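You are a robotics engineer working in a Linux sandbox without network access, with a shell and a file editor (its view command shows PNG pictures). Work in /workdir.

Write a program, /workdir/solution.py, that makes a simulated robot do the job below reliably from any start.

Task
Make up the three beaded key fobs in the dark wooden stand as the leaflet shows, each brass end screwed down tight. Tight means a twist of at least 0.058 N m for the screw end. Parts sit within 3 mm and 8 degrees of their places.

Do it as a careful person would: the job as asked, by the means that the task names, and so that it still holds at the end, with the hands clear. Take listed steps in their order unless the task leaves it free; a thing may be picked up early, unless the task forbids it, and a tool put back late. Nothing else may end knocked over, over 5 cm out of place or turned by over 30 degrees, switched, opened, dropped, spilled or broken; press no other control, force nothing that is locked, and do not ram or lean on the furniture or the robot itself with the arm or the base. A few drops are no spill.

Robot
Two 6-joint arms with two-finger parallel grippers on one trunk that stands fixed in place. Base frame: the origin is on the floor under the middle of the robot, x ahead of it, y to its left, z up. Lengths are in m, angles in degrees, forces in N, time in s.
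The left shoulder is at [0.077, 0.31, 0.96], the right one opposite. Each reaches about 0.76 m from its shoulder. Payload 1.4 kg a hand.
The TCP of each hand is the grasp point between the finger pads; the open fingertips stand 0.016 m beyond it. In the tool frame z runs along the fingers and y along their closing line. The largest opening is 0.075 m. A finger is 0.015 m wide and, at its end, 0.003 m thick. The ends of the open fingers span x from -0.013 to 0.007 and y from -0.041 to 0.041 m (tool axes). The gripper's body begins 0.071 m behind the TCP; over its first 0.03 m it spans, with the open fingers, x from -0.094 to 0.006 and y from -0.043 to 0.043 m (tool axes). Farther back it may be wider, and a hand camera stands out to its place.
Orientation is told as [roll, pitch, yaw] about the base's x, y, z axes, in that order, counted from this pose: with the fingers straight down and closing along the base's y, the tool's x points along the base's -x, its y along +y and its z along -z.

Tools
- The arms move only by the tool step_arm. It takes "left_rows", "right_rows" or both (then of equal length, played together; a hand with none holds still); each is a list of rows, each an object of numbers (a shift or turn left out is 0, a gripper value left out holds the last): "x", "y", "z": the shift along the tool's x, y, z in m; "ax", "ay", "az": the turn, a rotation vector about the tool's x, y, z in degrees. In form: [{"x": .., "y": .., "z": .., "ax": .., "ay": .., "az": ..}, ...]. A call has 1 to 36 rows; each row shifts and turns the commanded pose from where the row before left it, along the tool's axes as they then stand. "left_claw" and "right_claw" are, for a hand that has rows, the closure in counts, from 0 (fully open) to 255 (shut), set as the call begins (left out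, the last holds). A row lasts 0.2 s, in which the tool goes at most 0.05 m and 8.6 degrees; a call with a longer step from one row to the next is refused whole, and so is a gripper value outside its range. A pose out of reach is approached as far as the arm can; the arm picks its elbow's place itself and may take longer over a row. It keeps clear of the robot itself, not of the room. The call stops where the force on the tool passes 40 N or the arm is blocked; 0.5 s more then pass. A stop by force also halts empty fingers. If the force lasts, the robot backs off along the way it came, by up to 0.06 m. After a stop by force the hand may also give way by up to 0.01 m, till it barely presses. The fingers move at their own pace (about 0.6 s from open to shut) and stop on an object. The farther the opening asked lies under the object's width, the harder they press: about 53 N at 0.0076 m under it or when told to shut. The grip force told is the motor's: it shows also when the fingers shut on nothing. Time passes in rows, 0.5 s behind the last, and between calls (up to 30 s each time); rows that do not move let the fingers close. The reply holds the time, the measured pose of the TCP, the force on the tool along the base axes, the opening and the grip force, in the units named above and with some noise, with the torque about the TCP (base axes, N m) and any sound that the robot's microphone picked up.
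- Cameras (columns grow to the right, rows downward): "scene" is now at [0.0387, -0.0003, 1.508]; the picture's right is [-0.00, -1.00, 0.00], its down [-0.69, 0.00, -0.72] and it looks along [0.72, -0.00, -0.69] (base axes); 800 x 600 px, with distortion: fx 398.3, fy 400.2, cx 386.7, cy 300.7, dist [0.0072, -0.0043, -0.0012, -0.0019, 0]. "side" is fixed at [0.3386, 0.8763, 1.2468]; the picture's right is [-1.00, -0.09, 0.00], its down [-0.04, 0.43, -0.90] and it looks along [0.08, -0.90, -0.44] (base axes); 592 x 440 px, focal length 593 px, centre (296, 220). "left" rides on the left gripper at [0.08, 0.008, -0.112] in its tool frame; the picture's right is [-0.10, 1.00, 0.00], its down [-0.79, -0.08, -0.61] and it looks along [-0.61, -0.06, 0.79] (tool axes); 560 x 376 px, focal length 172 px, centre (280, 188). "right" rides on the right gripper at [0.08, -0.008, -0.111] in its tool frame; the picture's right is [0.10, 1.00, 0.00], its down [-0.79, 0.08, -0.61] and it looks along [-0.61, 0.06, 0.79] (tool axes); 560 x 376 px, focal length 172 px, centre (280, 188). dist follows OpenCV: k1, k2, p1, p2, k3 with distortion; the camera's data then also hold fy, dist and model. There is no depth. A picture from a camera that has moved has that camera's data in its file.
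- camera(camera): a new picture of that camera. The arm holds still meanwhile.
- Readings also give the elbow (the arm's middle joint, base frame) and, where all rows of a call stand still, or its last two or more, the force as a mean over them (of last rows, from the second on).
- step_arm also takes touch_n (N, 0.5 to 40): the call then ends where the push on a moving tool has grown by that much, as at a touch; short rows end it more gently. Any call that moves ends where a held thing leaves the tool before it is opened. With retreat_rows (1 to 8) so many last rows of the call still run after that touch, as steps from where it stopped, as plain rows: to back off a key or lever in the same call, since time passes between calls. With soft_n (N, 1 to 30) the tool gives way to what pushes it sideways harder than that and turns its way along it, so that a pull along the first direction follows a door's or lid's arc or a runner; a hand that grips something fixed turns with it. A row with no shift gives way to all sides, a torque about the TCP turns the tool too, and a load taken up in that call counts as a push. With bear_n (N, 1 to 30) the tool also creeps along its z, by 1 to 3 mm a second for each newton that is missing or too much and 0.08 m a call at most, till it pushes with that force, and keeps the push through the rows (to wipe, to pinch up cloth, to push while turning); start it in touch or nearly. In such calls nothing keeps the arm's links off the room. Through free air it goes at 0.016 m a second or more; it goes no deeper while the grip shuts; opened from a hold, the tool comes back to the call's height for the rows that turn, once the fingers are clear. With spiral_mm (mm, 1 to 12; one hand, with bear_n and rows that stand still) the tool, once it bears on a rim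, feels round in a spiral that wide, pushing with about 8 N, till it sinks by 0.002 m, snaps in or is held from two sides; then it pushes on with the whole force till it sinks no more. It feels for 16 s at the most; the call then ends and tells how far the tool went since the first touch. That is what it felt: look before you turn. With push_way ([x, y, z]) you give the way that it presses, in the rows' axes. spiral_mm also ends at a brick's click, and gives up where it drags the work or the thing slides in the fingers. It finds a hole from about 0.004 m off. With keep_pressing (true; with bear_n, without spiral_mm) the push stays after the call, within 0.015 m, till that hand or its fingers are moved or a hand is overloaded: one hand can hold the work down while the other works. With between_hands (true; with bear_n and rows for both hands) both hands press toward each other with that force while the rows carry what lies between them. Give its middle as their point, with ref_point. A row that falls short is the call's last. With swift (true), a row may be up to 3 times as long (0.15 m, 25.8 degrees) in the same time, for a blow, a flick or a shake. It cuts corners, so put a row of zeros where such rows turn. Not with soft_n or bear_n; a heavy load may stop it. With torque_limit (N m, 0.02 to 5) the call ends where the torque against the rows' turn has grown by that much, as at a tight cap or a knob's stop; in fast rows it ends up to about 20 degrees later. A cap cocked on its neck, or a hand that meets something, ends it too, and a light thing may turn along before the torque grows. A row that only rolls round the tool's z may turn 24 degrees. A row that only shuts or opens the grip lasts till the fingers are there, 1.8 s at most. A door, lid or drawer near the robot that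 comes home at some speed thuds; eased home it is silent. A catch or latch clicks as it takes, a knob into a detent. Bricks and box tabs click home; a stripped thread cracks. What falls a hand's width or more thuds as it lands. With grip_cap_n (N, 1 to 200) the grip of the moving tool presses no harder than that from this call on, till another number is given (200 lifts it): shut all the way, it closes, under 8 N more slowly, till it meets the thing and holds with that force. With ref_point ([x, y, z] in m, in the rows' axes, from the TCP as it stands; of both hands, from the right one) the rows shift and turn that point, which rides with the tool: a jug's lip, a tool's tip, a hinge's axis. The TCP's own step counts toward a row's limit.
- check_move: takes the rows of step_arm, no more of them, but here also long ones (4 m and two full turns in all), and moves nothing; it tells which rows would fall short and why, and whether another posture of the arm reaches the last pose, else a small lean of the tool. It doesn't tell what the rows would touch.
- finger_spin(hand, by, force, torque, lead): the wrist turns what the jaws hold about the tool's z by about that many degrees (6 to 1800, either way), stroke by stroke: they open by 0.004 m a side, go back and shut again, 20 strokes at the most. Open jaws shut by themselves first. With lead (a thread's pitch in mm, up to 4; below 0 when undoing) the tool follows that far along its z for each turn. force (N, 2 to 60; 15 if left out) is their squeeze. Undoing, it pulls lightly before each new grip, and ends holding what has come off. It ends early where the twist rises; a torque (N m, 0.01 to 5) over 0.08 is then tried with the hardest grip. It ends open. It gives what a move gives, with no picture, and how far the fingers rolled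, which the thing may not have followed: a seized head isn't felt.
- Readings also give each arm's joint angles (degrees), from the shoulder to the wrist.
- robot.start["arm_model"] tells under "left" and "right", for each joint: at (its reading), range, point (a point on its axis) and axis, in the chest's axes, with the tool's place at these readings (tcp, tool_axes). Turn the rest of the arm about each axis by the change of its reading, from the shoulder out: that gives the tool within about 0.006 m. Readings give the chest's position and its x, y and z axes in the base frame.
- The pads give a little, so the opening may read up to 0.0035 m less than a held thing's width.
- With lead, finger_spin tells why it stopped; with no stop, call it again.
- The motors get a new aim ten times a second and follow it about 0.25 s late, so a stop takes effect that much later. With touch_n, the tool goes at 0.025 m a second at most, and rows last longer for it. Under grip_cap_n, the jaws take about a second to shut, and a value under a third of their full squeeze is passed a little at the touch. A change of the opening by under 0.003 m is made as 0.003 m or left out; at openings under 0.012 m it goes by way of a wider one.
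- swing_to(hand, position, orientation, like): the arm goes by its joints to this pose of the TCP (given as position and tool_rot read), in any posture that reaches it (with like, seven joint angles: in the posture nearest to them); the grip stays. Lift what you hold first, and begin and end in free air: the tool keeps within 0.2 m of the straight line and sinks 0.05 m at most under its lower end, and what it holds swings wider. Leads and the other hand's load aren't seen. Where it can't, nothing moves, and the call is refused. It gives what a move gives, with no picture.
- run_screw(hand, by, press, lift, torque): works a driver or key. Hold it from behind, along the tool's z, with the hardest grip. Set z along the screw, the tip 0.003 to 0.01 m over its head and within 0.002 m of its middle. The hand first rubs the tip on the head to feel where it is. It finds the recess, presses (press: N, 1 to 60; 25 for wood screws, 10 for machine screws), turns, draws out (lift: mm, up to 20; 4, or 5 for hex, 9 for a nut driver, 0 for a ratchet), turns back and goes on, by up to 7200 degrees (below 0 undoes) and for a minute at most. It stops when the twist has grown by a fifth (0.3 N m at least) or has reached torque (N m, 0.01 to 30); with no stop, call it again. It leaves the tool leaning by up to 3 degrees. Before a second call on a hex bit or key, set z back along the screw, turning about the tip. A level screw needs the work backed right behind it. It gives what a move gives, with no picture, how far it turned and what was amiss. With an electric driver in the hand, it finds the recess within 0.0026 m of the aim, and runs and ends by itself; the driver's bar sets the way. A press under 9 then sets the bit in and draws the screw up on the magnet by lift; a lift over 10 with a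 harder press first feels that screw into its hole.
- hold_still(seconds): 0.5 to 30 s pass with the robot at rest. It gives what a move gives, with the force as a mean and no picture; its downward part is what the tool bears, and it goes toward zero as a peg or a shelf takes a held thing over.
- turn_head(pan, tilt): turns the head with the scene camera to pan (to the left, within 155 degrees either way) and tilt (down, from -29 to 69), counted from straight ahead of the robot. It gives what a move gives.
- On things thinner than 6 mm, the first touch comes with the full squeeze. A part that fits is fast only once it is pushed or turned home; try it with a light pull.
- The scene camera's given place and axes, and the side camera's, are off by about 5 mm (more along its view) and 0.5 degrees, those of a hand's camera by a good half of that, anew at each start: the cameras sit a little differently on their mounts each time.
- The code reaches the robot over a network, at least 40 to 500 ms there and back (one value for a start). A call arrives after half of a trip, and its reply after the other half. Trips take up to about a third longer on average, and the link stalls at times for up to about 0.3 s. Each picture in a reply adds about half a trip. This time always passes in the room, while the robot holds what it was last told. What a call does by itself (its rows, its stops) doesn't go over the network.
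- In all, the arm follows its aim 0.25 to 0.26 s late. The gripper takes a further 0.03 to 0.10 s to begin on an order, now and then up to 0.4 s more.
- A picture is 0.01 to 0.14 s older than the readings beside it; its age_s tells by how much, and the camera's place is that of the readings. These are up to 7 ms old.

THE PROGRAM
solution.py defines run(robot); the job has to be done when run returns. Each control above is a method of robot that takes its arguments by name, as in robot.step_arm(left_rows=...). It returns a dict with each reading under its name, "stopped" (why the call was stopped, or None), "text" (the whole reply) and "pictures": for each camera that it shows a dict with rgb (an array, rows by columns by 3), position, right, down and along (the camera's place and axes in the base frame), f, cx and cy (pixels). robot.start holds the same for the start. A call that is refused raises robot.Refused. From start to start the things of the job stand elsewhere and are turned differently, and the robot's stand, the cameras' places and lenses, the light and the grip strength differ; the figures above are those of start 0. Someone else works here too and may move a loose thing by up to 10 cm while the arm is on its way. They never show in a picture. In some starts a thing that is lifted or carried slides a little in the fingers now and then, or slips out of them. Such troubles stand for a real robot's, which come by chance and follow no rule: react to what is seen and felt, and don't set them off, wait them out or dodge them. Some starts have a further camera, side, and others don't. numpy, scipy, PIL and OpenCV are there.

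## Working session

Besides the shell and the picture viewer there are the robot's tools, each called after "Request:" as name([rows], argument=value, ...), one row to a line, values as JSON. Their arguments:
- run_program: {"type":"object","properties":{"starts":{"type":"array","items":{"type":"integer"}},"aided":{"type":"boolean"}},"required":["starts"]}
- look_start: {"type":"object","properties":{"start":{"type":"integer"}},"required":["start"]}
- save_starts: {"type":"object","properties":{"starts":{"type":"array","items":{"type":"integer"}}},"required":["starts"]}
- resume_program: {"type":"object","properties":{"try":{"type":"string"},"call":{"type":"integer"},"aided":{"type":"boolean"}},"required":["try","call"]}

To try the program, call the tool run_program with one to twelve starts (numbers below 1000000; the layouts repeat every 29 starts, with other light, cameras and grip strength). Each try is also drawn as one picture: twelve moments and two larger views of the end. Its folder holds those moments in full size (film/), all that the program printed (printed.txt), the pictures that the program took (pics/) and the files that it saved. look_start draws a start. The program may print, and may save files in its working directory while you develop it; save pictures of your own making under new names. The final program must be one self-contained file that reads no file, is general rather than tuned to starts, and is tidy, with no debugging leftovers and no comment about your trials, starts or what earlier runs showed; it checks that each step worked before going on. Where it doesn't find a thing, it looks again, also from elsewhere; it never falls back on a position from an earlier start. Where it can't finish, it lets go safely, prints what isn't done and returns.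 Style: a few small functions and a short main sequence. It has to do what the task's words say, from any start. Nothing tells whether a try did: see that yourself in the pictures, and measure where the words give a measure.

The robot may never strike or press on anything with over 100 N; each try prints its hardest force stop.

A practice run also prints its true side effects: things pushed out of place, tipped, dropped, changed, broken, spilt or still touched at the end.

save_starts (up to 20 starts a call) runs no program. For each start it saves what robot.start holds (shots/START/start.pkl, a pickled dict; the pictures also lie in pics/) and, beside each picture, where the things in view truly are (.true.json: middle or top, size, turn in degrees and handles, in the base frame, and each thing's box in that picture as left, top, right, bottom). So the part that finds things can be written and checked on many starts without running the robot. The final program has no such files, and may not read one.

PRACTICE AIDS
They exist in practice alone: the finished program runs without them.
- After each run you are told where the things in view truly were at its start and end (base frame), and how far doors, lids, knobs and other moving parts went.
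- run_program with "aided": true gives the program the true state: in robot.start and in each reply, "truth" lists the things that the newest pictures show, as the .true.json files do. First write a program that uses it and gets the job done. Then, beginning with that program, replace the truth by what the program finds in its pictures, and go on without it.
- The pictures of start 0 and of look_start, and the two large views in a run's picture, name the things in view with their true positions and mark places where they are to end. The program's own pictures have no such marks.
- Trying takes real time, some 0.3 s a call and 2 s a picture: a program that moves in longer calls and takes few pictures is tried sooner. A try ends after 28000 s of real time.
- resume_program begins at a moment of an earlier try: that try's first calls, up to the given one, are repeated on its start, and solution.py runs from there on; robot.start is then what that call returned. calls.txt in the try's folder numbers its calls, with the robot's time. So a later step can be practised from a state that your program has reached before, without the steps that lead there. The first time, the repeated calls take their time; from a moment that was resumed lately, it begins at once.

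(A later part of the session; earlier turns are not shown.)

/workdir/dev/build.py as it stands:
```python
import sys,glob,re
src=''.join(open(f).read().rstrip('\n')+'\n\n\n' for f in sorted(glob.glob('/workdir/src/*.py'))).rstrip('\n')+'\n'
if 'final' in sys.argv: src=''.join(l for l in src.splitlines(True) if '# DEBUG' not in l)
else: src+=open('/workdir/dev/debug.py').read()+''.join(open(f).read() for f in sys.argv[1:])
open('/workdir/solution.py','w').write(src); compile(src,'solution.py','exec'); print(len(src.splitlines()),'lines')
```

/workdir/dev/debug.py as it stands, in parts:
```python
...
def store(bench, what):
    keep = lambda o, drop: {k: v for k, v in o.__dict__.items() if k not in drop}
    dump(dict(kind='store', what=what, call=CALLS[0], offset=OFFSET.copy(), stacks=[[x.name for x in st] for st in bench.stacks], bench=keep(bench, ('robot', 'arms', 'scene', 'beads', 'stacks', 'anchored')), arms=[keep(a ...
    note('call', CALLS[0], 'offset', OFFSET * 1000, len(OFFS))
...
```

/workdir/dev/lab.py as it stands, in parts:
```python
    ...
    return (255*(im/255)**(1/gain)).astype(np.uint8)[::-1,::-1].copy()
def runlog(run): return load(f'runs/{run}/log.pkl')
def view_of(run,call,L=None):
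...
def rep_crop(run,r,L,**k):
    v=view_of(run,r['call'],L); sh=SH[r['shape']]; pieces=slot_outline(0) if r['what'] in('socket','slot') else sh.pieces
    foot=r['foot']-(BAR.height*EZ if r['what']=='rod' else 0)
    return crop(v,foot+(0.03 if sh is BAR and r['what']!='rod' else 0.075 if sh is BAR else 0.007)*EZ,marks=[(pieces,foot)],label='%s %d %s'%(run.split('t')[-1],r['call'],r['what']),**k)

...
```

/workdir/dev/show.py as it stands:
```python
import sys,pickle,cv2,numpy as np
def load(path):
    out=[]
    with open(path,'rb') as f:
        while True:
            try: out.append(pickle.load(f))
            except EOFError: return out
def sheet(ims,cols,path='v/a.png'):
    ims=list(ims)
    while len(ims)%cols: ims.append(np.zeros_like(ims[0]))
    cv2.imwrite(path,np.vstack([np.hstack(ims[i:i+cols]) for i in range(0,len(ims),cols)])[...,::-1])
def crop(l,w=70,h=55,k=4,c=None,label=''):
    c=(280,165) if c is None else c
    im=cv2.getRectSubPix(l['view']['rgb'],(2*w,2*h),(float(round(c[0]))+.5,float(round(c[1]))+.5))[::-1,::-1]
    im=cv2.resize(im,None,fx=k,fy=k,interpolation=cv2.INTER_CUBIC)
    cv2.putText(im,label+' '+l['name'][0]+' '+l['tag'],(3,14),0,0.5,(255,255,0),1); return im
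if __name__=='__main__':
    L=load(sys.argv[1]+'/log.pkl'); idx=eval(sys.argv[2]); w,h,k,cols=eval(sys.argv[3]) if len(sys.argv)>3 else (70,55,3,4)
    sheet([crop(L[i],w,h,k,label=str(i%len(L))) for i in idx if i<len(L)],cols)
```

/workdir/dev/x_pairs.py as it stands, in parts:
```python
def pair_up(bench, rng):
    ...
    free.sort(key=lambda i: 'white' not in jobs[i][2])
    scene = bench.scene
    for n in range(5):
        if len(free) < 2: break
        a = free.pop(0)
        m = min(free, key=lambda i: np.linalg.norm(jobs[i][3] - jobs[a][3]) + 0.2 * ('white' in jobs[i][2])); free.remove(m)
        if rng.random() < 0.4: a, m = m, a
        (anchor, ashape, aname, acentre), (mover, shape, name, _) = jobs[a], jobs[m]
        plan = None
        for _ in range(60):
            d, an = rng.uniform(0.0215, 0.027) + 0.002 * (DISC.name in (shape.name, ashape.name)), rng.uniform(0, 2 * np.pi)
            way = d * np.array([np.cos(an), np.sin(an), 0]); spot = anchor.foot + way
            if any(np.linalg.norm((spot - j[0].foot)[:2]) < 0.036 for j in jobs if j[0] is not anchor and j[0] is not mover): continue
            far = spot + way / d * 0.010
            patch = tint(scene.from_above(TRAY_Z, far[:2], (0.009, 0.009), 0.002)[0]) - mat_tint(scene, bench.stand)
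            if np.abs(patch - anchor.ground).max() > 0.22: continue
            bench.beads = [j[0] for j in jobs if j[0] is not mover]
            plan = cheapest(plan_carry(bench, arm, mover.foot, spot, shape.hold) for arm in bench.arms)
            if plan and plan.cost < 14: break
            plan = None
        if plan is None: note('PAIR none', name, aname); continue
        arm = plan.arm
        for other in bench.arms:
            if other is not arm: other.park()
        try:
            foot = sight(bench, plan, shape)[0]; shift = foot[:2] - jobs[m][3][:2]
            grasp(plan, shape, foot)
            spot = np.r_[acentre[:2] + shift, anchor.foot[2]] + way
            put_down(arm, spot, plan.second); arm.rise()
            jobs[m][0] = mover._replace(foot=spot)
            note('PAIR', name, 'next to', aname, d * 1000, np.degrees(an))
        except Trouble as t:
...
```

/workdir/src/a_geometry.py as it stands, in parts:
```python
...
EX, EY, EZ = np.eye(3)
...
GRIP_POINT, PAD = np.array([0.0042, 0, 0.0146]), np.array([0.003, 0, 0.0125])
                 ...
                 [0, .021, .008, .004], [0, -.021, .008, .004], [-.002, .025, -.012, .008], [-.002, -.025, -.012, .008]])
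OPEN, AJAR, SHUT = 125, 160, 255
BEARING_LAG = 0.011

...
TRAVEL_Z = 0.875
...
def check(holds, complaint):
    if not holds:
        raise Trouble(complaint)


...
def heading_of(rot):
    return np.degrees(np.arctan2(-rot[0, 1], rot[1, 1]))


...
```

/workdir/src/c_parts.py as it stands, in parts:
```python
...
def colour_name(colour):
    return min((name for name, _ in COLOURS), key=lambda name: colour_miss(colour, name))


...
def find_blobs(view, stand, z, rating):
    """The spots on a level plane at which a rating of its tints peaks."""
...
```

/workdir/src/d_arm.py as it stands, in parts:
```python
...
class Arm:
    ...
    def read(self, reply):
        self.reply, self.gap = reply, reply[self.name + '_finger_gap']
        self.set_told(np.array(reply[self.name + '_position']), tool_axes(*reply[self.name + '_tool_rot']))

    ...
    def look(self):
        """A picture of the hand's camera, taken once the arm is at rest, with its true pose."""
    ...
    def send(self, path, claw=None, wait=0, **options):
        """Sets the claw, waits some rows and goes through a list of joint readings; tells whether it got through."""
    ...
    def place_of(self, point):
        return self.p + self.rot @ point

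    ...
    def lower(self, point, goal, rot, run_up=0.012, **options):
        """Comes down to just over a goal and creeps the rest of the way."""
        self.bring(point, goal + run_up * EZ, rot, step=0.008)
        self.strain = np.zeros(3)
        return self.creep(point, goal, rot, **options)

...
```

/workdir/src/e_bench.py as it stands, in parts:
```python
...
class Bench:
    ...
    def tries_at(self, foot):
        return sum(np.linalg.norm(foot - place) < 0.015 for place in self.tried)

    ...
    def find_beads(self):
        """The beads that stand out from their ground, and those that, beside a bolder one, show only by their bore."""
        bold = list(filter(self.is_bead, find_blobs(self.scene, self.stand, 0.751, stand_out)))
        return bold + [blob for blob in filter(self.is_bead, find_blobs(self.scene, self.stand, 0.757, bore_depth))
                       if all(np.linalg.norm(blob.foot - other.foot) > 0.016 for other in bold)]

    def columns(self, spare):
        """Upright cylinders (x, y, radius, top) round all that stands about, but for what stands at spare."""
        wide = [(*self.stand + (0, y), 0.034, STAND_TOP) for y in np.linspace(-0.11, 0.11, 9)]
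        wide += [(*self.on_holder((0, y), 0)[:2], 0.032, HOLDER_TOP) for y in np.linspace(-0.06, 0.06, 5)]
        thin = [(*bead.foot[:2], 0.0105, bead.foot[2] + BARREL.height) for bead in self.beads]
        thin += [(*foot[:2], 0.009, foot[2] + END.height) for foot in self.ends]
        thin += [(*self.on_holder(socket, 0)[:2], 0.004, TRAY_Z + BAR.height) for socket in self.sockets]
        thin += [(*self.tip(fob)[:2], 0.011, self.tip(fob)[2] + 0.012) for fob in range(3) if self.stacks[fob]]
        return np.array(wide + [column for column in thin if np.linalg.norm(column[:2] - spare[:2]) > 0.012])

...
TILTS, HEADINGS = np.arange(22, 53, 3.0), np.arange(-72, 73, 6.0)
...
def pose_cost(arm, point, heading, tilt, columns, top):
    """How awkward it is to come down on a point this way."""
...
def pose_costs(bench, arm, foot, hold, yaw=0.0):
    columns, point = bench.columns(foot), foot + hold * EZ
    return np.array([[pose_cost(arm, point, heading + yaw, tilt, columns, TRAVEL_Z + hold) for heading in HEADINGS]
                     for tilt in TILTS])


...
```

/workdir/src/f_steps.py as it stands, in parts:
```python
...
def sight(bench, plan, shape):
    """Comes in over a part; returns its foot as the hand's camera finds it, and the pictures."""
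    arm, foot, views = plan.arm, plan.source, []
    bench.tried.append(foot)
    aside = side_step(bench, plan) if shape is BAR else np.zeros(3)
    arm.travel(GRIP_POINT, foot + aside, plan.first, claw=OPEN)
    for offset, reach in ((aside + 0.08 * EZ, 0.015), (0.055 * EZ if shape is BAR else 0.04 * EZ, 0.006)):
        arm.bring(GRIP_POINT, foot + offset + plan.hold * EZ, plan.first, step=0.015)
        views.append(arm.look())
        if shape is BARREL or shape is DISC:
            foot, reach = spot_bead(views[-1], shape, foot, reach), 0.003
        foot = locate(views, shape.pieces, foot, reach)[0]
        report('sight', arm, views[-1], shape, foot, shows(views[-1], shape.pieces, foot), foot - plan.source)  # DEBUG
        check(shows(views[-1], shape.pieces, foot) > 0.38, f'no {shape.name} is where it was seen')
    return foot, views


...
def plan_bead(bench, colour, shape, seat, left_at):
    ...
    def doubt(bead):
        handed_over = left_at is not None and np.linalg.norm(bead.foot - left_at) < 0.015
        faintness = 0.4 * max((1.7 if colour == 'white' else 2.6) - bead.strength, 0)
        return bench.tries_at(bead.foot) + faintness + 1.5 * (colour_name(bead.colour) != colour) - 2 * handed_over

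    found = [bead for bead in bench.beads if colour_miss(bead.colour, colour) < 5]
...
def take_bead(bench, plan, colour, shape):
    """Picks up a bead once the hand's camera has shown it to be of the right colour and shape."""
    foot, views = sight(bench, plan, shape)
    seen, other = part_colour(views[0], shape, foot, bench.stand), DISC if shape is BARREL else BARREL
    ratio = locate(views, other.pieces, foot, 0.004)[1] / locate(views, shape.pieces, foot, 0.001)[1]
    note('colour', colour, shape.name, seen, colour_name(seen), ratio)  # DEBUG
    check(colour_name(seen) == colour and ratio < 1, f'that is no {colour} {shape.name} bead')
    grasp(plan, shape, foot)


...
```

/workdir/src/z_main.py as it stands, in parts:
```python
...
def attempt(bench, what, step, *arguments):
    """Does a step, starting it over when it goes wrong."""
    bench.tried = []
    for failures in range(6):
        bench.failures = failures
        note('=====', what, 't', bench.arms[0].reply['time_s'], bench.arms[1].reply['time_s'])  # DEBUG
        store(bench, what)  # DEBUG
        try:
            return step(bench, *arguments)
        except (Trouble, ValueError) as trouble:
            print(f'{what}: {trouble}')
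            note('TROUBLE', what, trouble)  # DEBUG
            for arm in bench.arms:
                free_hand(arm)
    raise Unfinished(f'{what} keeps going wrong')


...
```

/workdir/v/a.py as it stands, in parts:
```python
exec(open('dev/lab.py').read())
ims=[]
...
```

View /workdir/v/a.png

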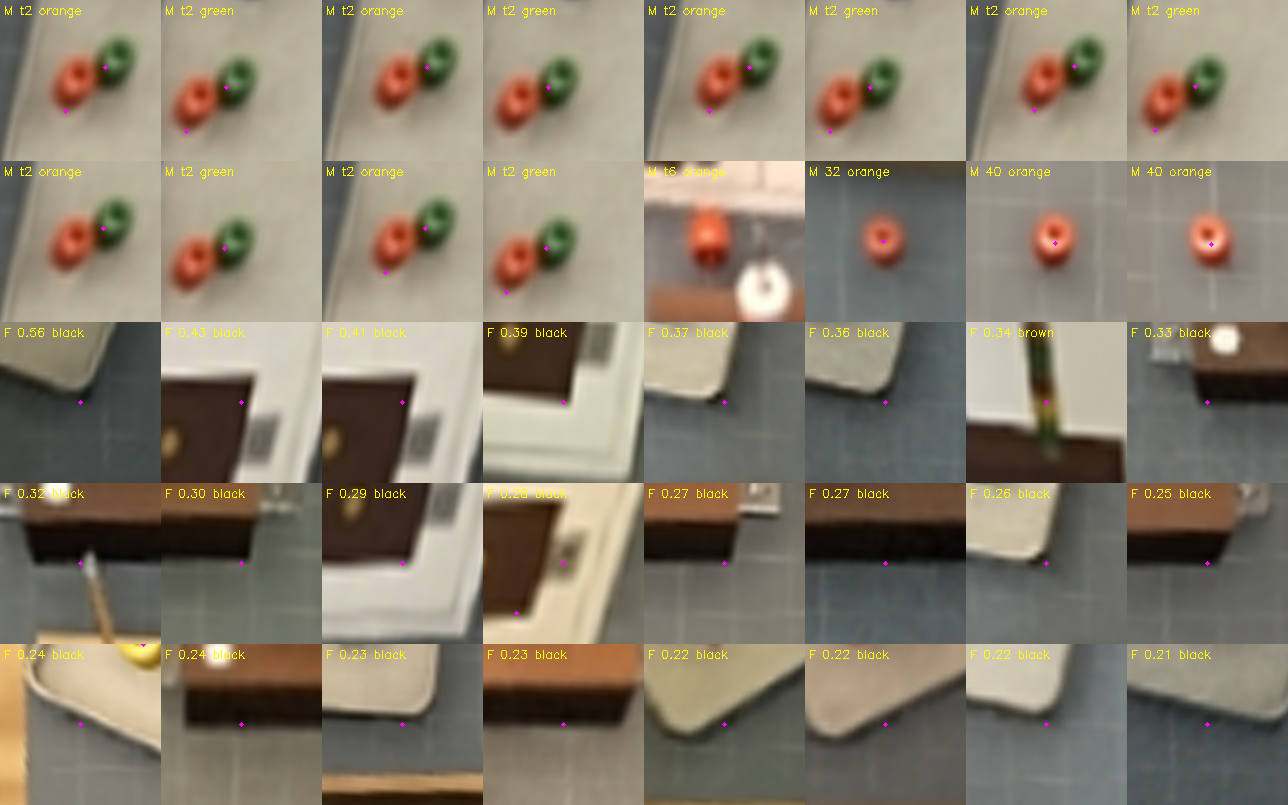

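```bash
cd /workdir && cat > /tmp/h1.py <<'E'
import glob,re,numpy as np,collections
np.set_printoptions(precision=1,suppress=True,linewidth=200)
R=collections.defaultdict(list)
for f in sorted(glob.glob('runs/024_*/notes.txt')+glob.glob('runs/030_*/notes.txt')+glob.glob('runs/034_*/notes.txt')+glob.glob('runs/036_*/notes.txt')):
    shape=None
    for l in open(f):
        m=re.match(r'\s+sight #\d+ (\w+)',l)
        if m: shape=m.group(1)
        m=re.match(r'held \[(.*)\] aside (\S+) gap',l)
        if m: R[shape,f[5:8]=='036'].append([*map(float,m.group(1).split()),float(m.group(2))])
for k in sorted(R):
    a=np.array(R[k])[:,[0,3,2]]; print(k,len(a)); print(np.percentile(a,[0,1,10,50,90,99,100],axis=0).T)
E
python3 /tmp/h1.py; grep -n "tried\|tries_at" src/*.py
```

```text
('bar', False) 108
[[28.4 28.5 29.3 33.5 40.2 43.1 43.7]
 [-1.6 -1.  -0.7  0.1  0.8  1.6  1.7]
 [43.7 46.9 49.9 54.6 57.5 58.4 58.9]]
('bar', True) 18
[[30.4 30.4 30.9 35.6 38.2 40.2 40.4]
 [-1.4 -1.3 -0.6 -0.1  0.5  0.8  0.9]
 [46.8 47.5 50.8 53.4 56.2 58.6 59. ]]
('barrel', False) 398
[[ 2.9  3.5  4.8  6.2  7.7  8.8  9.7]
 [-1.5 -1.2 -0.8 -0.   0.8  1.4  2.1]
 [13.7 14.7 15.4 16.6 18.2 19.1 19.8]]
('barrel', True) 68
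[[ 3.2  3.5  4.7  5.9  7.6  9.6 12.2]
 [-3.1 -2.1 -0.9 -0.2  0.7  1.8  2.3]
 [14.2 14.2 15.2 16.6 18.2 19.2 19.4]]
('disc', False) 117
[[ 2.7  3.4  4.4  5.8  7.5  8.6  8.8]
 [-1.8 -1.4 -0.9 -0.   0.8  1.1  1.3]
 [13.2 13.6 14.9 16.1 17.1 17.8 18.3]]
('disc', True) 19
[[ 4.1  4.2  4.8  6.3  6.9  8.3  8.5]
 [-2.2 -2.1 -1.2 -0.3  0.5  0.6  0.6]
 [14.9 14.9 15.1 16.4 17.5 17.6 17.7]]
('end', False) 108
[[ 3.9  4.6  5.3  6.8  8.2  9.2 10.1]
 [-2.  -1.7 -0.8 -0.1  0.6  1.1  2.6]
 [14.4 15.4 16.6 17.6 19.1 19.6 19.6]]
src/a_geometry.py:39:    """A step did not work out and may be tried again."""
src/e_bench.py:9:        self.scene, self.holder, self.beads, self.ends, self.tried, self.failures = None, None, [], [], [], 0
src/e_bench.py:63:    def tries_at(self, foot):
src/e_bench.py:64:        return sum(np.linalg.norm(foot - place) < 0.015 for place in self.tried)
src/f_steps.py:15:    bench.tried.append(foot)
src/f_steps.py:159:               key=lambda plan: plan.cost + 60 * plan.hold + 20 * bench.tries_at(plan.source))
src/f_steps.py:198:        return bench.tries_at(bead.foot) + faintness + 1.5 * (colour_name(bead.colour) != colour) - 2 * handed_over
src/z_main.py:24:    bench.tried = []
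```

```bash
cd /workdir && cat > /tmp/h1.py <<'E'
import glob,re,numpy as np,collections
np.set_printoptions(precision=1,suppress=True,linewidth=200)
R=collections.defaultdict(list)
for f in sorted(glob.glob('runs/024_*/notes.txt')+glob.glob('runs/030_*/notes.txt')+glob.glob('runs/034_*/notes.txt')+glob.glob('runs/036_*/notes.txt')):
    shape=tilt=None
    for l in open(f):
        m=re.match(r'plan .* tilt (\d+)',l)
        if m: tilt=np.radians(float(m.group(1)))
        m=re.match(r'\s+sight #\d+ (\w+)',l)
        if m: shape=m.group(1)
        m=re.match(r'held \[(.*)\] aside (\S+) gap',l)
        if m and tilt:
            x,_,z=map(float,m.group(1).split()); fw=-(x-4.2)*np.cos(tilt)+(z-14.6)*np.sin(tilt)
            R[shape].append([fw,np.hypot(fw,float(m.group(2)))])
for k in sorted(R):
    a=np.array(R[k]); print(k,len(a),np.percentile(a[:,0],[0,1,50,99,100]),np.sort(a[:,1])[-6:])
E
python3 /tmp/h1.py
```

```text
bar 126 [-2.6 -2.3 -0.3  2.   2.3] [2.3 2.3 2.4 2.4 2.6 2.8]
barrel 441 [-3.3 -2.4 -0.3  1.4  2.2] [2.4 2.4 3.2 3.3 3.4 4.5]
disc 131 [-3.7 -2.7 -0.4  1.3  1.6] [2.6 2.6 2.6 2.6 2.7 3.8]
end 108 [-2.7 -2.  -0.3  1.6  1.8] [2.1 2.1 2.1 2.3 2.7 2.8]
```

```bash
cd /workdir && cat > /tmp/h1.py <<'E'
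import glob,re,numpy as np,collections
np.set_printoptions(precision=1,suppress=True,linewidth=200)
R=collections.defaultdict(list)
for f in sorted(glob.glob('runs/024_*/notes.txt')+glob.glob('runs/030_*/notes.txt')+glob.glob('runs/034_*/notes.txt')+glob.glob('runs/036_*/notes.txt')):
    shape=tilt=None
    for l in open(f):
        m=re.match(r'plan .* tilt (\d+) hold (\S+)',l)
        if m: tilt=np.radians(float(m.group(1))); hold=float(m.group(2))*1000
        m=re.match(r'\s+sight #\d+ (\w+)',l)
        if m: shape=m.group(1)
        m=re.match(r'held \[(.*)\] aside (\S+) gap',l)
        if m and tilt:
            x,_,z=map(float,m.group(1).split()); fw=-(x-4.2)*np.cos(tilt)+(z-14.6)*np.sin(tilt); up=(x-4.2)*np.sin(tilt)+(z-14.6)*np.cos(tilt)-hold
            R[shape,f[5:8]=='036'].append([up,np.linalg.norm([fw,up,float(m.group(2))])])
for k in sorted(R):
    a=np.array(R[k]); print(k,len(a),np.percentile(a[:,0],[0,1,50,99,100]),np.sort(a[:,1])[-6:])
E
python3 /tmp/h1.py
```

```text
('bar', False) 108 [-2.8 -2.8 -0.2  2.8  2.8] [2.8 2.9 3.  3.7 3.7 3.9]
('bar', True) 18 [-2.2 -2.1 -0.1  1.5  1.6] [1.5 1.6 1.7 1.7 1.7 2.2]
('barrel', False) 398 [-4.2 -3.5 -0.7  1.9  3.3] [3.7 3.7 3.7 3.9 4.1 4.4]
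('barrel', True) 43 [-4.1 -3.6 -0.8  3.3  4.8] [3.  3.  3.1 3.6 4.2 6.6]
('disc', False) 117 [-3.1 -2.7 -0.3  1.7  2.1] [2.9 3.  3.1 3.2 3.5 3.8]
('disc', True) 14 [-1.9 -1.9  0.3  1.5  1.6] [1.6 1.7 2.  2.  2.1 3. ]
('end', False) 108 [-4.7 -3.2 -0.9  1.5  1.7] [2.9 3.1 3.1 3.3 3.5 4.9]
```

```bash
cd /workdir && python3 - <<'E'
def sub(p,old,new):
    s=open(p).read(); assert s.count(old)==1,(p,old,s.count(old)); open(p,'w').write(s.replace(old,new))
sub('src/e_bench.py','''        bold = list(filter(self.is_bead, find_blobs(self.scene, self.stand, 0.751, stand_out)))
        return bold + [blob for blob in filter(self.is_bead, find_blobs(self.scene, self.stand, 0.757, bore_depth))
                       if all(np.linalg.norm(blob.foot - other.foot) > 0.016 for other in bold)]
''','''        beads = list(filter(self.is_bead, find_blobs(self.scene, self.stand, 0.751, stand_out)))
        for blob in filter(self.is_bead, find_blobs(self.scene, self.stand, 0.757, bore_depth)):
            known = [colour_name(bead.colour) for bead in beads if np.linalg.norm(bead.foot - blob.foot) < 0.016]
            if colour_name(blob.colour) not in known + ['black']:
                beads.append(blob)
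        return beads
''')
sub('src/e_bench.py','''        return sum(np.linalg.norm(foot - place) < 0.015 for place in self.tried)
''','''        """The headings from which a part at that place has been tried in this step."""
        return np.array([heading_of(plan.first) for plan in self.tried if np.linalg.norm(foot - plan.source) < 0.015])
''')
sub('src/e_bench.py','''    columns, point = bench.columns(foot), foot + hold * EZ
    return np.array([[pose_cost(arm, point, heading + yaw, tilt, columns, TRAVEL_Z + hold) for heading in HEADINGS]
                     for tilt in TILTS])
''','''    """The costs of all tilts and headings at a place; headings that have failed there cost more."""
    columns, point = bench.columns(foot), foot + hold * EZ
    failed = 6 * np.exp(-((HEADINGS[:, None] + yaw - bench.tries_at(foot)) / 20) ** 2).sum(1)
    return failed + [[pose_cost(arm, point, heading + yaw, tilt, columns, TRAVEL_Z + hold) for heading in HEADINGS]
                     for tilt in TILTS]
''')
sub('src/f_steps.py','bench.tried.append(foot)','bench.tried.append(plan)')
sub('src/f_steps.py','20 * bench.tries_at(plan.source))','20 * len(bench.tries_at(plan.source)))')
sub('src/f_steps.py','''        faintness = 0.4 * max((1.7 if colour == 'white' else 2.6) - bead.strength, 0)
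        return bench.tries_at(bead.foot) + faintness + 1.5 * (colour_name(bead.colour) != colour) - 2 * handed_over
''','''        faint, unlike = max((1.7 if colour == 'white' else 2.6) - bead.strength, 0), colour_name(bead.colour) != colour
        return 0.7 * len(bench.tries_at(bead.foot)) + 0.25 * faint + 1.5 * unlike - 2.2 * handed_over
''')
sub('src/f_steps.py','''    arm = plan.arm
    check(arm.lower(GRIP_POINT, foot + plan.hold * EZ, plan.first), 'the fingers met something')
''','''    arm, goal = plan.arm, foot + plan.hold * EZ
    check(arm.lower(GRIP_POINT, goal, plan.first), 'the fingers met something')
''')
sub('src/f_steps.py','''    arm.look()
    arm.held, arm.errand''','''    arm.look()
    check(np.linalg.norm(arm.place_of(GRIP_POINT) - goal) < 0.0052, 'the hand was pushed aside as it closed')
    arm.held, arm.errand''')
sub('src/f_steps.py',"""f'that is no {colour} {shape.name} bead')
""","""f'that is no {colour} {shape.name} bead')
    plan.arm.send([], round(SHUT * (1 - (shape.gap + 0.012) / WIDEST_GAP)), wait=2)
""")
sub('src/a_geometry.py','OPEN, AJAR, SHUT = 125, 160, 255\n','OPEN, AJAR, SHUT, WIDEST_GAP = 125, 160, 255, 0.075\n')
sub('src/z_main.py','for failures in range(6):','for failures in range(9):')
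E
sed -i "s/^    plan = None$/    plan = None/" dev/x_pairs.py; export OMP_NUM_THREADS=1; time python3 /tmp/b9.py; grep -n "def take_bead" -A12 src/f_steps.py
```

```text
ends 036_start6 821 [np.int64(4), np.int64(3)]
(True, False) 525 [0.9981 0.0286]
(True, True) 85 [1.     0.3529]
(False, False) 825 [0.9952 0.    ]
(False, True) 144 [0.9861 0.    ]
7 false 54 in 212 Counter({'brown': 46, 'white': 8})
216:def take_bead(bench, plan, colour, shape):
217-    """Picks up a bead once the hand's camera has shown it to be of the right colour and shape."""
218-    foot, views = sight(bench, plan, shape)
219-    seen, other = part_colour(views[0], shape, foot, bench.stand), DISC if shape is BARREL else BARREL
220-    ratio = locate(views, other.pieces, foot, 0.004)[1] / locate(views, shape.pieces, foot, 0.001)[1]
221-    note('colour', colour, shape.name, seen, colour_name(seen), ratio)  # DEBUG
222-    check(colour_name(seen) == colour and ratio < 1, f'that is no {colour} {shape.name} bead')
223-    plan.arm.send([], round(SHUT * (1 - (shape.gap + 0.012) / WIDEST_GAP)), wait=2)
224-    grasp(plan, shape, foot)
225-
226-
227-def thread(arm, tip, seat, rot):
228-    """Lowers the held bead over the tip of a bar and down to its seat."""
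real	1m21.286s
user	1m20.516s
sys	0m1.073s
```

View /workdir/v/a.png

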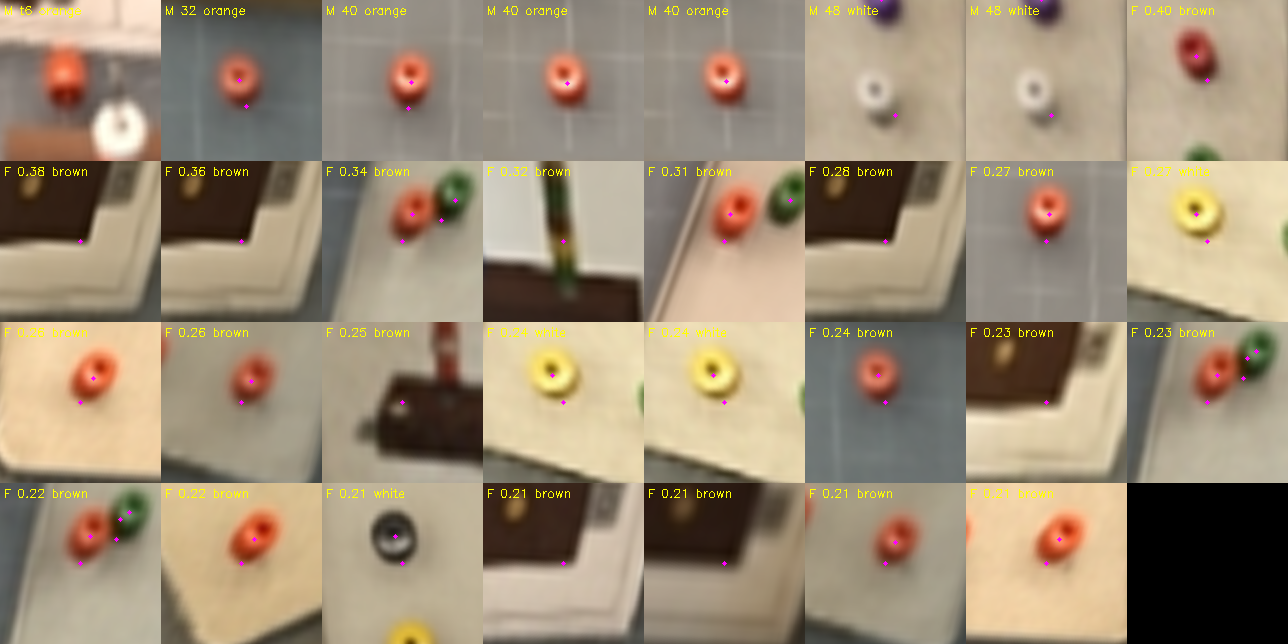

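```bash
cd /workdir && sed -i 's/np.linalg.norm(column\[:2\] - spare\[:2\]) > 0.012/np.linalg.norm(column[:2] - spare[:2]) > 0.015/' src/e_bench.py && grep -n "spare\[:2\]" src/e_bench.py && python3 - <<'E'
p='dev/x_pairs.py'; s=open(p).read()
s=s.replace("        plan = None\n        for _ in range(60):","        plan = None; bench.tried = []\n        for _ in range(60):")
open(p,'w').write(s)
E
python3 dev/build.py dev/x_pairs.py
```

```text
98:        return np.array(wide + [column for column in thin if np.linalg.norm(column[:2] - spare[:2]) > 0.015])
1440 lines
```

Request:
run_program(starts=[1,2,3,4,5,6], aided=true)

```text
start 1: the program ran to its end; ended at 464 s after 409 calls; force stops 0; side effects: none; picture: runs/037_start1/film.png
truly, at the start (base frame, m): bead bar middle [0.505, -0.128, 0.789], turned -64.0 degrees; bead bar middle [0.527, -0.173, 0.789], turned -64.0 degrees; bead bar middle [0.55, -0.218, 0.789], turned -64.0 degrees; black disc bead middle [0.611, 0.14, 0.749], turned 76.0 degrees; orange barrel bead middle [0.488, -0.444, 0.751], turned 115.0 degrees; white disc bead middle [0.555, -0.463, 0.749], turned 115.0 degrees; orange barrel bead middle [0.511, -0.488, 0.751], turned 115.0 degrees; black disc bead middle [0.564, 0.148, 0.749], turned 76.0 degrees; blue barrel bead middle [0.532, -0.426, 0.751], turned 115.0 degrees; white barrel bead middle [0.598, 0.09, 0.751], turned 76.0 degrees; red barrel bead middle [0.553, 0.103, 0.751], turned 76.0 degrees; blue barrel bead middle [0.621, -0.378, 0.751], turned 115.0 degrees; green barrel bead middle [0.502, 0.111, 0.751], turned 76.0 degrees; yellow barrel bead middle [0.639, -0.427, 0.751], turned 115.0 degrees; brown barrel bead middle [0.661, 0.129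, 0.751], turned 76.0 degrees; green barrel bead middle [0.574, -0.402, 0.751], turned 115.0 degrees
truly, at the end (base frame, m): bead bar middle [0.65, -0.065, 0.793], turned -91.0 degrees; bead bar middle [0.65, -0.14, 0.793], turned -90.0 degrees; bead bar middle [0.65, -0.215, 0.793], turned -91.0 degrees; black disc bead middle [0.611, 0.14, 0.749], turned 76.0 degrees; orange barrel bead middle [0.489, -0.444, 0.751], turned 115.0 degrees; white disc bead middle [0.555, -0.463, 0.749], turned 115.0 degrees; orange barrel bead middle [0.506, -0.46, 0.751], turned 117.0 degrees; black disc bead middle [0.536, 0.138, 0.749], turned 76.0 degrees; blue barrel bead middle [0.567, -0.438, 0.751], turned 156.0 degrees; white barrel bead middle [0.598, 0.09, 0.751], turned 76.0 degrees; red barrel bead middle [0.589, 0.109, 0.751], turned 57.0 degrees; blue barrel bead middle [0.643, -0.45, 0.751], turned 67.0 degrees; green barrel bead middle [0.502, 0.111, 0.751], turned 76.0 degrees; yellow barrel bead middle [0.639, -0.427, 0.751], turned 114.0 degrees; brown barrel bead middle [0.632, 0.129, 0.751], turned 77.0 degrees; green barrel bead middle [0.574, -0.402, 0.751], turned 115.0 degrees
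bead 1 of fob 1: no disc is where it was seen
CRASH pen('log.pkl', 'ab') as f: pickle.dump(d, f)
                                     ~~~~~~~~~~~^^^^^^
_pickle.PicklingError: Can't pickle <class '<run_path>.Plan'>: import of module '<run_path>' failed

start 2: the program ran to its end; ended at 1216 s after 1024 calls; force stops 0; side effects: none; picture: runs/037_start2/film.png
truly, at the start (base frame, m): bead bar middle [0.455, 0.033, 0.789], turned -89.0 degrees; bead bar middle [0.456, -0.017, 0.789], turned -89.0 degrees; bead bar middle [0.458, -0.067, 0.789], turned -89.0 degrees; black disc bead middle [0.568, 0.224, 0.749], turned 77.0 degrees; orange barrel bead middle [0.465, -0.265, 0.751], turned 77.0 degrees; white disc bead middle [0.505, -0.322, 0.749], turned 77.0 degrees; orange barrel bead middle [0.455, -0.314, 0.751], turned 77.0 degrees; black disc bead middle [0.521, 0.231, 0.749], turned 77.0 degrees; blue barrel bead middle [0.51, -0.278, 0.751], turned 77.0 degrees; white barrel bead middle [0.556, 0.174, 0.751], turned 77.0 degrees; red barrel bead middle [0.511, 0.186, 0.751], turned 77.0 degrees; blue barrel bead middle [0.61, -0.296, 0.751], turned 77.0 degrees; green barrel bead middle [0.459, 0.194, 0.751], turned 77.0 degrees; yellow barrel bead middle [0.594, -0.345, 0.751], turned 77.0 degrees; brown barrel bead middle [0.618, 0.215, 0.751], turned 77.0 degrees; green barrel bead middle [0.558, -0.285, 0.751], turned 77.0 degrees
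truly, at the end (base frame, m): bead bar middle [0.6, -0.165, 0.793], turned -90.0 degrees; bead bar middle [0.6, -0.09, 0.793], turned -90.0 degrees; bead bar middle [0.6, -0.015, 0.793], turned -90.0 degrees; black disc bead middle [0.601, -0.015, 0.776], turned 29.0 degrees; orange barrel bead middle [0.6, -0.016, 0.788], turned 60.0 degrees; white disc bead middle [0.6, -0.015, 0.801], turned 143.0 degrees; orange barrel bead middle [0.6, -0.015, 0.813], turned 106.0 degrees; black disc bead middle [0.6, -0.015, 0.826], turned 149.0 degrees; blue barrel bead middle [0.601, -0.09, 0.823], turned 53.0 degrees; white barrel bead middle [0.6, -0.09, 0.793], turned 40.0 degrees; red barrel bead middle [0.6, -0.09, 0.808], turned 48.0 degrees; blue barrel bead middle [0.6, -0.09, 0.778], turned 95.0 degrees; green barrel bead middle [0.6, -0.165, 0.823], turned 41.0 degrees; yellow barrel bead middle [0.6, -0.165, 0.793], turned 113.0 degrees; brown barrel bead middle [0.6, -0.165, 0.808], turned 24.0 degrees; green barrel bead middle [0.601, -0.165, 0.778], turned 125.0 degrees
stacks [6, 5, 5]

start 3: the program ran to its end; ended at 697 s after 590 calls; force stops 0; side effects: none; picture: runs/037_start3/film.png
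truly, at the start (base frame, m): bead bar middle [0.502, 0.095, 0.789], turned -93.0 degrees; bead bar middle [0.5, 0.045, 0.789], turned -93.0 degrees; bead bar middle [0.498, -0.005, 0.789], turned -93.0 degrees; black disc bead middle [0.552, 0.315, 0.749], turned 78.0 degrees; orange barrel bead middle [0.442, -0.23, 0.751], turned 73.0 degrees; white disc bead middle [0.478, -0.288, 0.749], turned 73.0 degrees; orange barrel bead middle [0.429, -0.278, 0.751], turned 73.0 degrees; black disc bead middle [0.505, 0.322, 0.749], turned 78.0 degrees; blue barrel bead middle [0.486, -0.246, 0.751], turned 73.0 degrees; white barrel bead middle [0.541, 0.265, 0.751], turned 78.0 degrees; red barrel bead middle [0.496, 0.276, 0.751], turned 78.0 degrees; blue barrel bead middle [0.585, -0.269, 0.751], turned 73.0 degrees; green barrel bead middle [0.444, 0.283, 0.751], turned 78.0 degrees; yellow barrel bead middle [0.566, -0.317, 0.751], turned 73.0 degrees; brown barrel bead middle [0.603, 0.307, 0.751], turned 78.0 degrees; green barrel bead middle [0.533, -0.255, 0.751], turned 73.0 degrees
truly, at the end (base frame, m): bead bar middle [0.6, 0.085, 0.793], turned -90.0 degrees; bead bar middle [0.6, 0.01, 0.793], turned -90.0 degrees; bead bar middle [0.601, -0.064, 0.793], turned -90.0 degrees; black disc bead middle [0.581, 0.296, 0.749], turned 72.0 degrees; orange barrel bead middle [0.448, -0.258, 0.751], turned 60.0 degrees; white disc bead middle [0.479, -0.289, 0.749], turned 73.0 degrees; orange barrel bead middle [0.601, 0.084, 0.788], turned 109.0 degrees; black disc bead middle [0.601, 0.084, 0.776], turned 66.0 degrees; blue barrel bead middle [0.6, 0.009, 0.778], turned 101.0 degrees; white barrel bead middle [0.521, 0.283, 0.751], turned 79.0 degrees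; red barrel bead middle [0.496, 0.276, 0.751], turned 78.0 degrees; blue barrel bead middle [0.545, -0.312, 0.751], turned 66.0 degrees; green barrel bead middle [0.445, 0.283, 0.751], turned 78.0 degrees; yellow barrel bead middle [0.566, -0.318, 0.751], turned 73.0 degrees; brown barrel bead middle [0.603, 0.307, 0.751], turned 78.0 degrees; green barrel bead middle [0.601, -0.064, 0.778], turned 91.0 degrees
bead 2 of fob 2: no barrel is where it was seen
CRASH pen('log.pkl', 'ab') as f: pickle.dump(d, f)
                                     ~~~~~~~~~~~^^^^^^
_pickle.PicklingError: Can't pickle <class '<run_path>.Plan'>: import of module '<run_path>' failed

start 4: the program ran to its end; ended at 586 s after 592 calls; force stops 0; side effects: none; picture: runs/037_start4/film.png
truly, at the start (base frame, m): bead bar middle [0.508, 0.083, 0.789], turned -89.0 degrees; bead bar middle [0.51, 0.033, 0.789], turned -89.0 degrees; bead bar middle [0.511, -0.017, 0.789], turned -89.0 degrees; black disc bead middle [0.574, 0.238, 0.749], turned 85.0 degrees; orange barrel bead middle [0.443, -0.336, 0.751], turned 117.0 degrees; white disc bead middle [0.511, -0.352, 0.749], turned 117.0 degrees; orange barrel bead middle [0.468, -0.379, 0.751], turned 117.0 degrees; black disc bead middle [0.527, 0.239, 0.749], turned 85.0 degrees; blue barrel bead middle [0.487, -0.316, 0.751], turned 117.0 degrees; white barrel bead middle [0.569, 0.187, 0.751], turned 85.0 degrees; red barrel bead middle [0.522, 0.193, 0.751], turned 85.0 degrees; blue barrel bead middle [0.573, -0.264, 0.751], turned 117.0 degrees; green barrel bead middle [0.471, 0.194, 0.751], turned 85.0 degrees; yellow barrel bead middle [0.593, -0.312, 0.751], turned 117.0 degrees; brown barrel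 bead middle [0.625, 0.235, 0.751], turned 85.0 degrees; green barrel bead middle [0.527, -0.29, 0.751], turned 117.0 degrees
truly, at the end (base frame, m): bead bar middle [0.6, 0.035, 0.793], turned -91.0 degrees; bead bar middle [0.6, -0.115, 0.793], turned -90.0 degrees; bead bar middle [0.6, -0.04, 0.793], turned -90.0 degrees; black disc bead middle [0.532, 0.189, 0.749], turned 78.0 degrees; orange barrel bead middle [0.6, 0.035, 0.788], turned -177.0 degrees; white disc bead middle [0.511, -0.352, 0.749], turned 117.0 degrees; orange barrel bead middle [0.448, -0.365, 0.751], turned 81.0 degrees; black disc bead middle [0.601, 0.034, 0.776], turned 66.0 degrees; blue barrel bead middle [0.6, -0.04, 0.778], turned 142.0 degrees; white barrel bead middle [0.569, 0.187, 0.751], turned 85.0 degrees; red barrel bead middle [0.582, 0.171, 0.751], turned 67.0 degrees; blue barrel bead middle [0.567, -0.31, 0.751], turned 112.0 degrees; green barrel bead middle [0.471, 0.194, 0.751], turned 85.0 degrees; yellow barrel bead middle [0.593, -0.312, 0.751], turned 117.0 degrees; brown barrel bead middle [0.625, 0.235, 0.751], turned 85.0 degrees; green barrel bead middle [0.601, -0.115, 0.778], turned 135.0 degrees
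bead 2 of fob 2: that is no white barrel bead
CRASH pen('log.pkl', 'ab') as f: pickle.dump(d, f)
                                     ~~~~~~~~~~~^^^^^^
_pickle.PicklingError: Can't pickle <class '<run_path>.Plan'>: import of module '<run_path>' failed

start 5: the program ran to its end; ended at 589 s after 559 calls; force stops 0; side effects: none; picture: runs/037_start5/film.png
truly, at the start (base frame, m): bead bar middle [0.434, 0.002, 0.789], turned -95.0 degrees; bead bar middle [0.429, -0.048, 0.789], turned -95.0 degrees; bead bar middle [0.425, -0.098, 0.789], turned -95.0 degrees; black disc bead middle [0.542, 0.327, 0.749], turned 113.0 degrees; orange barrel bead middle [0.389, -0.279, 0.751], turned 111.0 degrees; white disc bead middle [0.454, -0.303, 0.749], turned 111.0 degrees; orange barrel bead middle [0.409, -0.325, 0.751], turned 111.0 degrees; black disc bead middle [0.499, 0.304, 0.749], turned 113.0 degrees; blue barrel bead middle [0.434, -0.265, 0.751], turned 111.0 degrees; white barrel bead middle [0.562, 0.279, 0.751], turned 113.0 degrees; red barrel bead middle [0.518, 0.262, 0.751], turned 113.0 degrees; blue barrel bead middle [0.525, -0.222, 0.751], turned 111.0 degrees; green barrel bead middle [0.472, 0.238, 0.751], turned 113.0 degrees; yellow barrel bead middle [0.54, -0.272, 0.751], turned 111.0 degrees; brown barrel bead middle [0.588, 0.349, 0.751], turned 113.0 degrees; green barrel bead middle [0.476, -0.243, 0.751], turned 111.0 degrees
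truly, at the end (base frame, m): bead bar middle [0.55, 0.085, 0.793], turned -90.0 degrees; bead bar middle [0.55, 0.01, 0.793], turned -91.0 degrees; bead bar middle [0.55, -0.065, 0.793], turned -90.0 degrees; black disc bead middle [0.542, 0.327, 0.749], turned 113.0 degrees; orange barrel bead middle [0.389, -0.279, 0.751], turned 111.0 degrees; white disc bead middle [0.419, -0.248, 0.749], turned 117.0 degrees; orange barrel bead middle [0.55, 0.085, 0.788], turned 147.0 degrees; black disc bead middle [0.55, 0.084, 0.776], turned 89.0 degrees; blue barrel bead middle [0.551, 0.01, 0.778], turned 148.0 degrees; white barrel bead middle [0.54, 0.257, 0.751], turned 108.0 degrees; red barrel bead middle [0.518, 0.262, 0.751], turned 113.0 degrees; blue barrel bead middle [0.525, -0.222, 0.751], turned 111.0 degrees; green barrel bead middle [0.366, -0.273, 0.751], turned 71.0 degrees; yellow barrel bead middle [0.436, -0.325, 0.751], turned 105.0 degrees; brown barrel bead middle [0.588, 0.349, 0.751], turned 113.0 degrees; green barrel bead middle [0.55, -0.065, 0.778], turned 129.0 degrees
bead 2 of fob 2: the fingers did not close on the barrel
CRASH pen('log.pkl', 'ab') as f: pickle.dump(d, f)
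                                     ~~~~~~~~~~~^^^^^^
_pickle.PicklingError: Can't pickle <class '<run_path>.Plan'>: import of module '<run_path>' failed

start 6: the program ran to its end; ended at 615 s after 558 calls; force stops 0; side effects: none; picture: runs/037_start6/film.png
truly, at the start (base frame, m): bead bar middle [0.536, -0.062, 0.789], turned -87.0 degrees; bead bar middle [0.538, -0.112, 0.789], turned -87.0 degrees; bead bar middle [0.541, -0.162, 0.789], turned -87.0 degrees; black disc bead middle [0.525, 0.275, 0.749], turned 102.0 degrees; orange barrel bead middle [0.476, -0.288, 0.751], turned 70.0 degrees; white disc bead middle [0.509, -0.349, 0.749], turned 70.0 degrees; orange barrel bead middle [0.461, -0.336, 0.751], turned 70.0 degrees; black disc bead middle [0.479, 0.262, 0.749], turned 102.0 degrees; blue barrel bead middle [0.52, -0.307, 0.751], turned 70.0 degrees; white barrel bead middle [0.536, 0.225, 0.751], turned 102.0 degrees; red barrel bead middle [0.49, 0.217, 0.751], turned 102.0 degrees; blue barrel bead middle [0.617, -0.335, 0.751], turned 70.0 degrees; green barrel bead middle [0.44, 0.202, 0.751], turned 102.0 degrees; yellow barrel bead middle [0.595, -0.382, 0.751], turned 70.0 degrees; brown barrel bead middle [0.575, 0.289, 0.751], turned 102.0 degrees; green barrel bead middle [0.566, -0.318, 0.751], turned 70.0 degrees
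truly, at the end (base frame, m): bead bar middle [0.6, 0.035, 0.793], turned -90.0 degrees; bead bar middle [0.6, -0.114, 0.793], turned -90.0 degrees; bead bar middle [0.6, -0.039, 0.793], turned -90.0 degrees; black disc bead middle [0.601, 0.034, 0.776], turned 42.0 degrees; orange barrel bead middle [0.562, -0.29, 0.751], turned 32.0 degrees; white disc bead middle [0.512, -0.345, 0.749], turned 70.0 degrees; orange barrel bead middle [0.6, 0.035, 0.788], turned 108.0 degrees; black disc bead middle [0.455, 0.226, 0.749], turned 132.0 degrees; blue barrel bead middle [0.601, -0.039, 0.778], turned 88.0 degrees; white barrel bead middle [0.536, 0.225, 0.751], turned 102.0 degrees; red barrel bead middle [0.516, 0.24, 0.751], turned 73.0 degrees; blue barrel bead middle [0.62, -0.331, 0.751], turned 70.0 degrees; green barrel bead middle [0.601, -0.114, 0.778], turned 67.0 degrees; yellow barrel bead middle [0.597, -0.343, 0.751], turned 82.0 degrees; brown barrel bead middle [0.575, 0.289, 0.751], turned 102.0 degrees; green barrel bead middle [0.569, -0.315, 0.751], turned 70.0 degrees
bead 2 of fob 2: no barrel is where it was seen
CRASH pen('log.pkl', 'ab') as f: pickle.dump(d, f)
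                                     ~~~~~~~~~~~^^^^^^
_pickle.PicklingError: Can't pickle <class '<run_path>.Plan'>: import of module '<run_path>' failed
```

```bash
cd /workdir && sed -i "s/'stacks', 'anchored'))/'stacks', 'anchored', 'tried'))/" dev/debug.py && for s in 3 4 5 6; do echo "## $s"; grep CLOSE runs/037_start$s/notes.txt | grep white; grep -B6 "TROUBLE" runs/037_start$s/notes.txt | grep -v "^call\|^=====" | cut -c1-200; done; cat > /tmp/m3.py <<'E'
exec(open('dev/lab.py').read())
import re,sys
def runlog(run):
    L=[]; f=open(f'runs/{run}/log.pkl','rb')
    while True:
        try: L.append(pickle.load(f))
        except Exception: return L
ims=[]
for d in sorted(glob.glob('runs/%s_*'%sys.argv[1])):
    run=d[5:]; L=runlog(run); lines=open(f'runs/{run}/notes.txt').read().splitlines(); n=0
    for i,l in enumerate(lines):
        if l.startswith('TROUBLE') and re.search(sys.argv[2],l) and n<3:
            n+=1
            for c in [int(re.search(r'#(\d+)',x).group(1)) for x in lines[i-5:i] if 'sight #' in x][-2:]:
                r=[r for r in L if r['kind']=='report' and r['call']==c][0]; ims.append(rep_crop(run,r,L,w=32,h=32,k=4))
sheet(ims,5)
E
python3 /tmp/m3.py 037 .
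```

```text
## 3
CLOSE white disc bead | blue barrel bead 23 0 0
CLOSE white barrel bead | red barrel bead 26 0 0
survey #580 holder (array([494.22,  46.18]), -2.0) black green orange yellow white red blue yellow black purple black brown white brown
plan right cost 1.8 [ 485.  -291.   744.5] headings -18 30 tilt 43 hold 0.0035 
  sight #583 barrel score 0.42 [-5.2  4.9  0. ] truth white [-6.8  1.4  0.1] tilt 0
  sight #586 barrel score 0.36 [-5.2  4.9  0. ] truth white [-6.8  1.4  0.1] tilt 0
TROUBLE bead 2 of fob 2 no barrel is where it was seen
## 4
CLOSE white disc bead | blue barrel bead 23 0 0
CLOSE white barrel bead | red barrel bead 21 0 0
survey #581 holder (array([492.04,  35.01]), 1.3) orange green yellow white black blue red yellow purple brown brown white
plan right cost 0.2 [ 503.5 -354.   744.5] headings -6 24 tilt 37 hold 0.0035 
  sight #585 barrel score 0.45 [2.5 3.1 0. ] truth white [-2.9  0.7  0.1] tilt 0
  sight #588 barrel score 0.40 [0.9 3.  0. ] truth white [-4.5  0.6  0.1] tilt 0
colour white barrel [ 0.03 -0.02  1.1 ] white 1.2567947
TROUBLE bead 2 of fob 2 that is no white barrel bead
## 5
CLOSE white disc bead | blue barrel bead 27 0 0
CLOSE white barrel bead | red barrel bead 23 0 0
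survey #540 holder (array([421.44, -47.41]), -5.0) green orange white yellow yellow red blue black brown purple brown brown white
plan right cost 1.2 [ 411.  -254.   744.5] headings 24 30 tilt 31 hold 0.0035 
  sight #544 barrel score 0.49 [2.  0.1 0. ] truth white [-1.7 -1.5  0.1] tilt 0
  sight #547 barrel score 0.45 [-2.9 -2.4  0. ] truth white [-6.6 -4.   0.1] tilt 0
colour white barrel [ 0.13 -0.15  0.78] white 0.9647954
   trace (0.4 -0.3 10.5|0 1 1) (0.5 -0.7 8.1|-0 1 1) (-0.4 0.7 5.4|0 0 1) (0.1 -0.3 2.9|0 1 1) (-2.1 -0.5 -1.0|2 1 3)
TROUBLE bead 2 of fob 2 the fingers did not close on the barrel
## 6
CLOSE white disc bead | blue barrel bead 27 0 0
CLOSE white barrel bead | red barrel bead 25 0 0
survey #548 holder (array([ 529.4 , -117.55]), 3.6) yellow black white red white orange green brown purple yellow blue brown
plan right cost 0.2 [ 513.5 -354.   744.5] headings -6 24 tilt 37 hold 0.0035 
  sight #552 barrel score 0.43 [-0.1  7.6  0. ] truth white [-4.2  1.   0.1] tilt 0
  sight #554 barrel score 0.35 [0.9 7.2 0. ] truth white [-3.2  0.6  0.1] tilt 0
TROUBLE bead 2 of fob 2 no barrel is where it was seen
```

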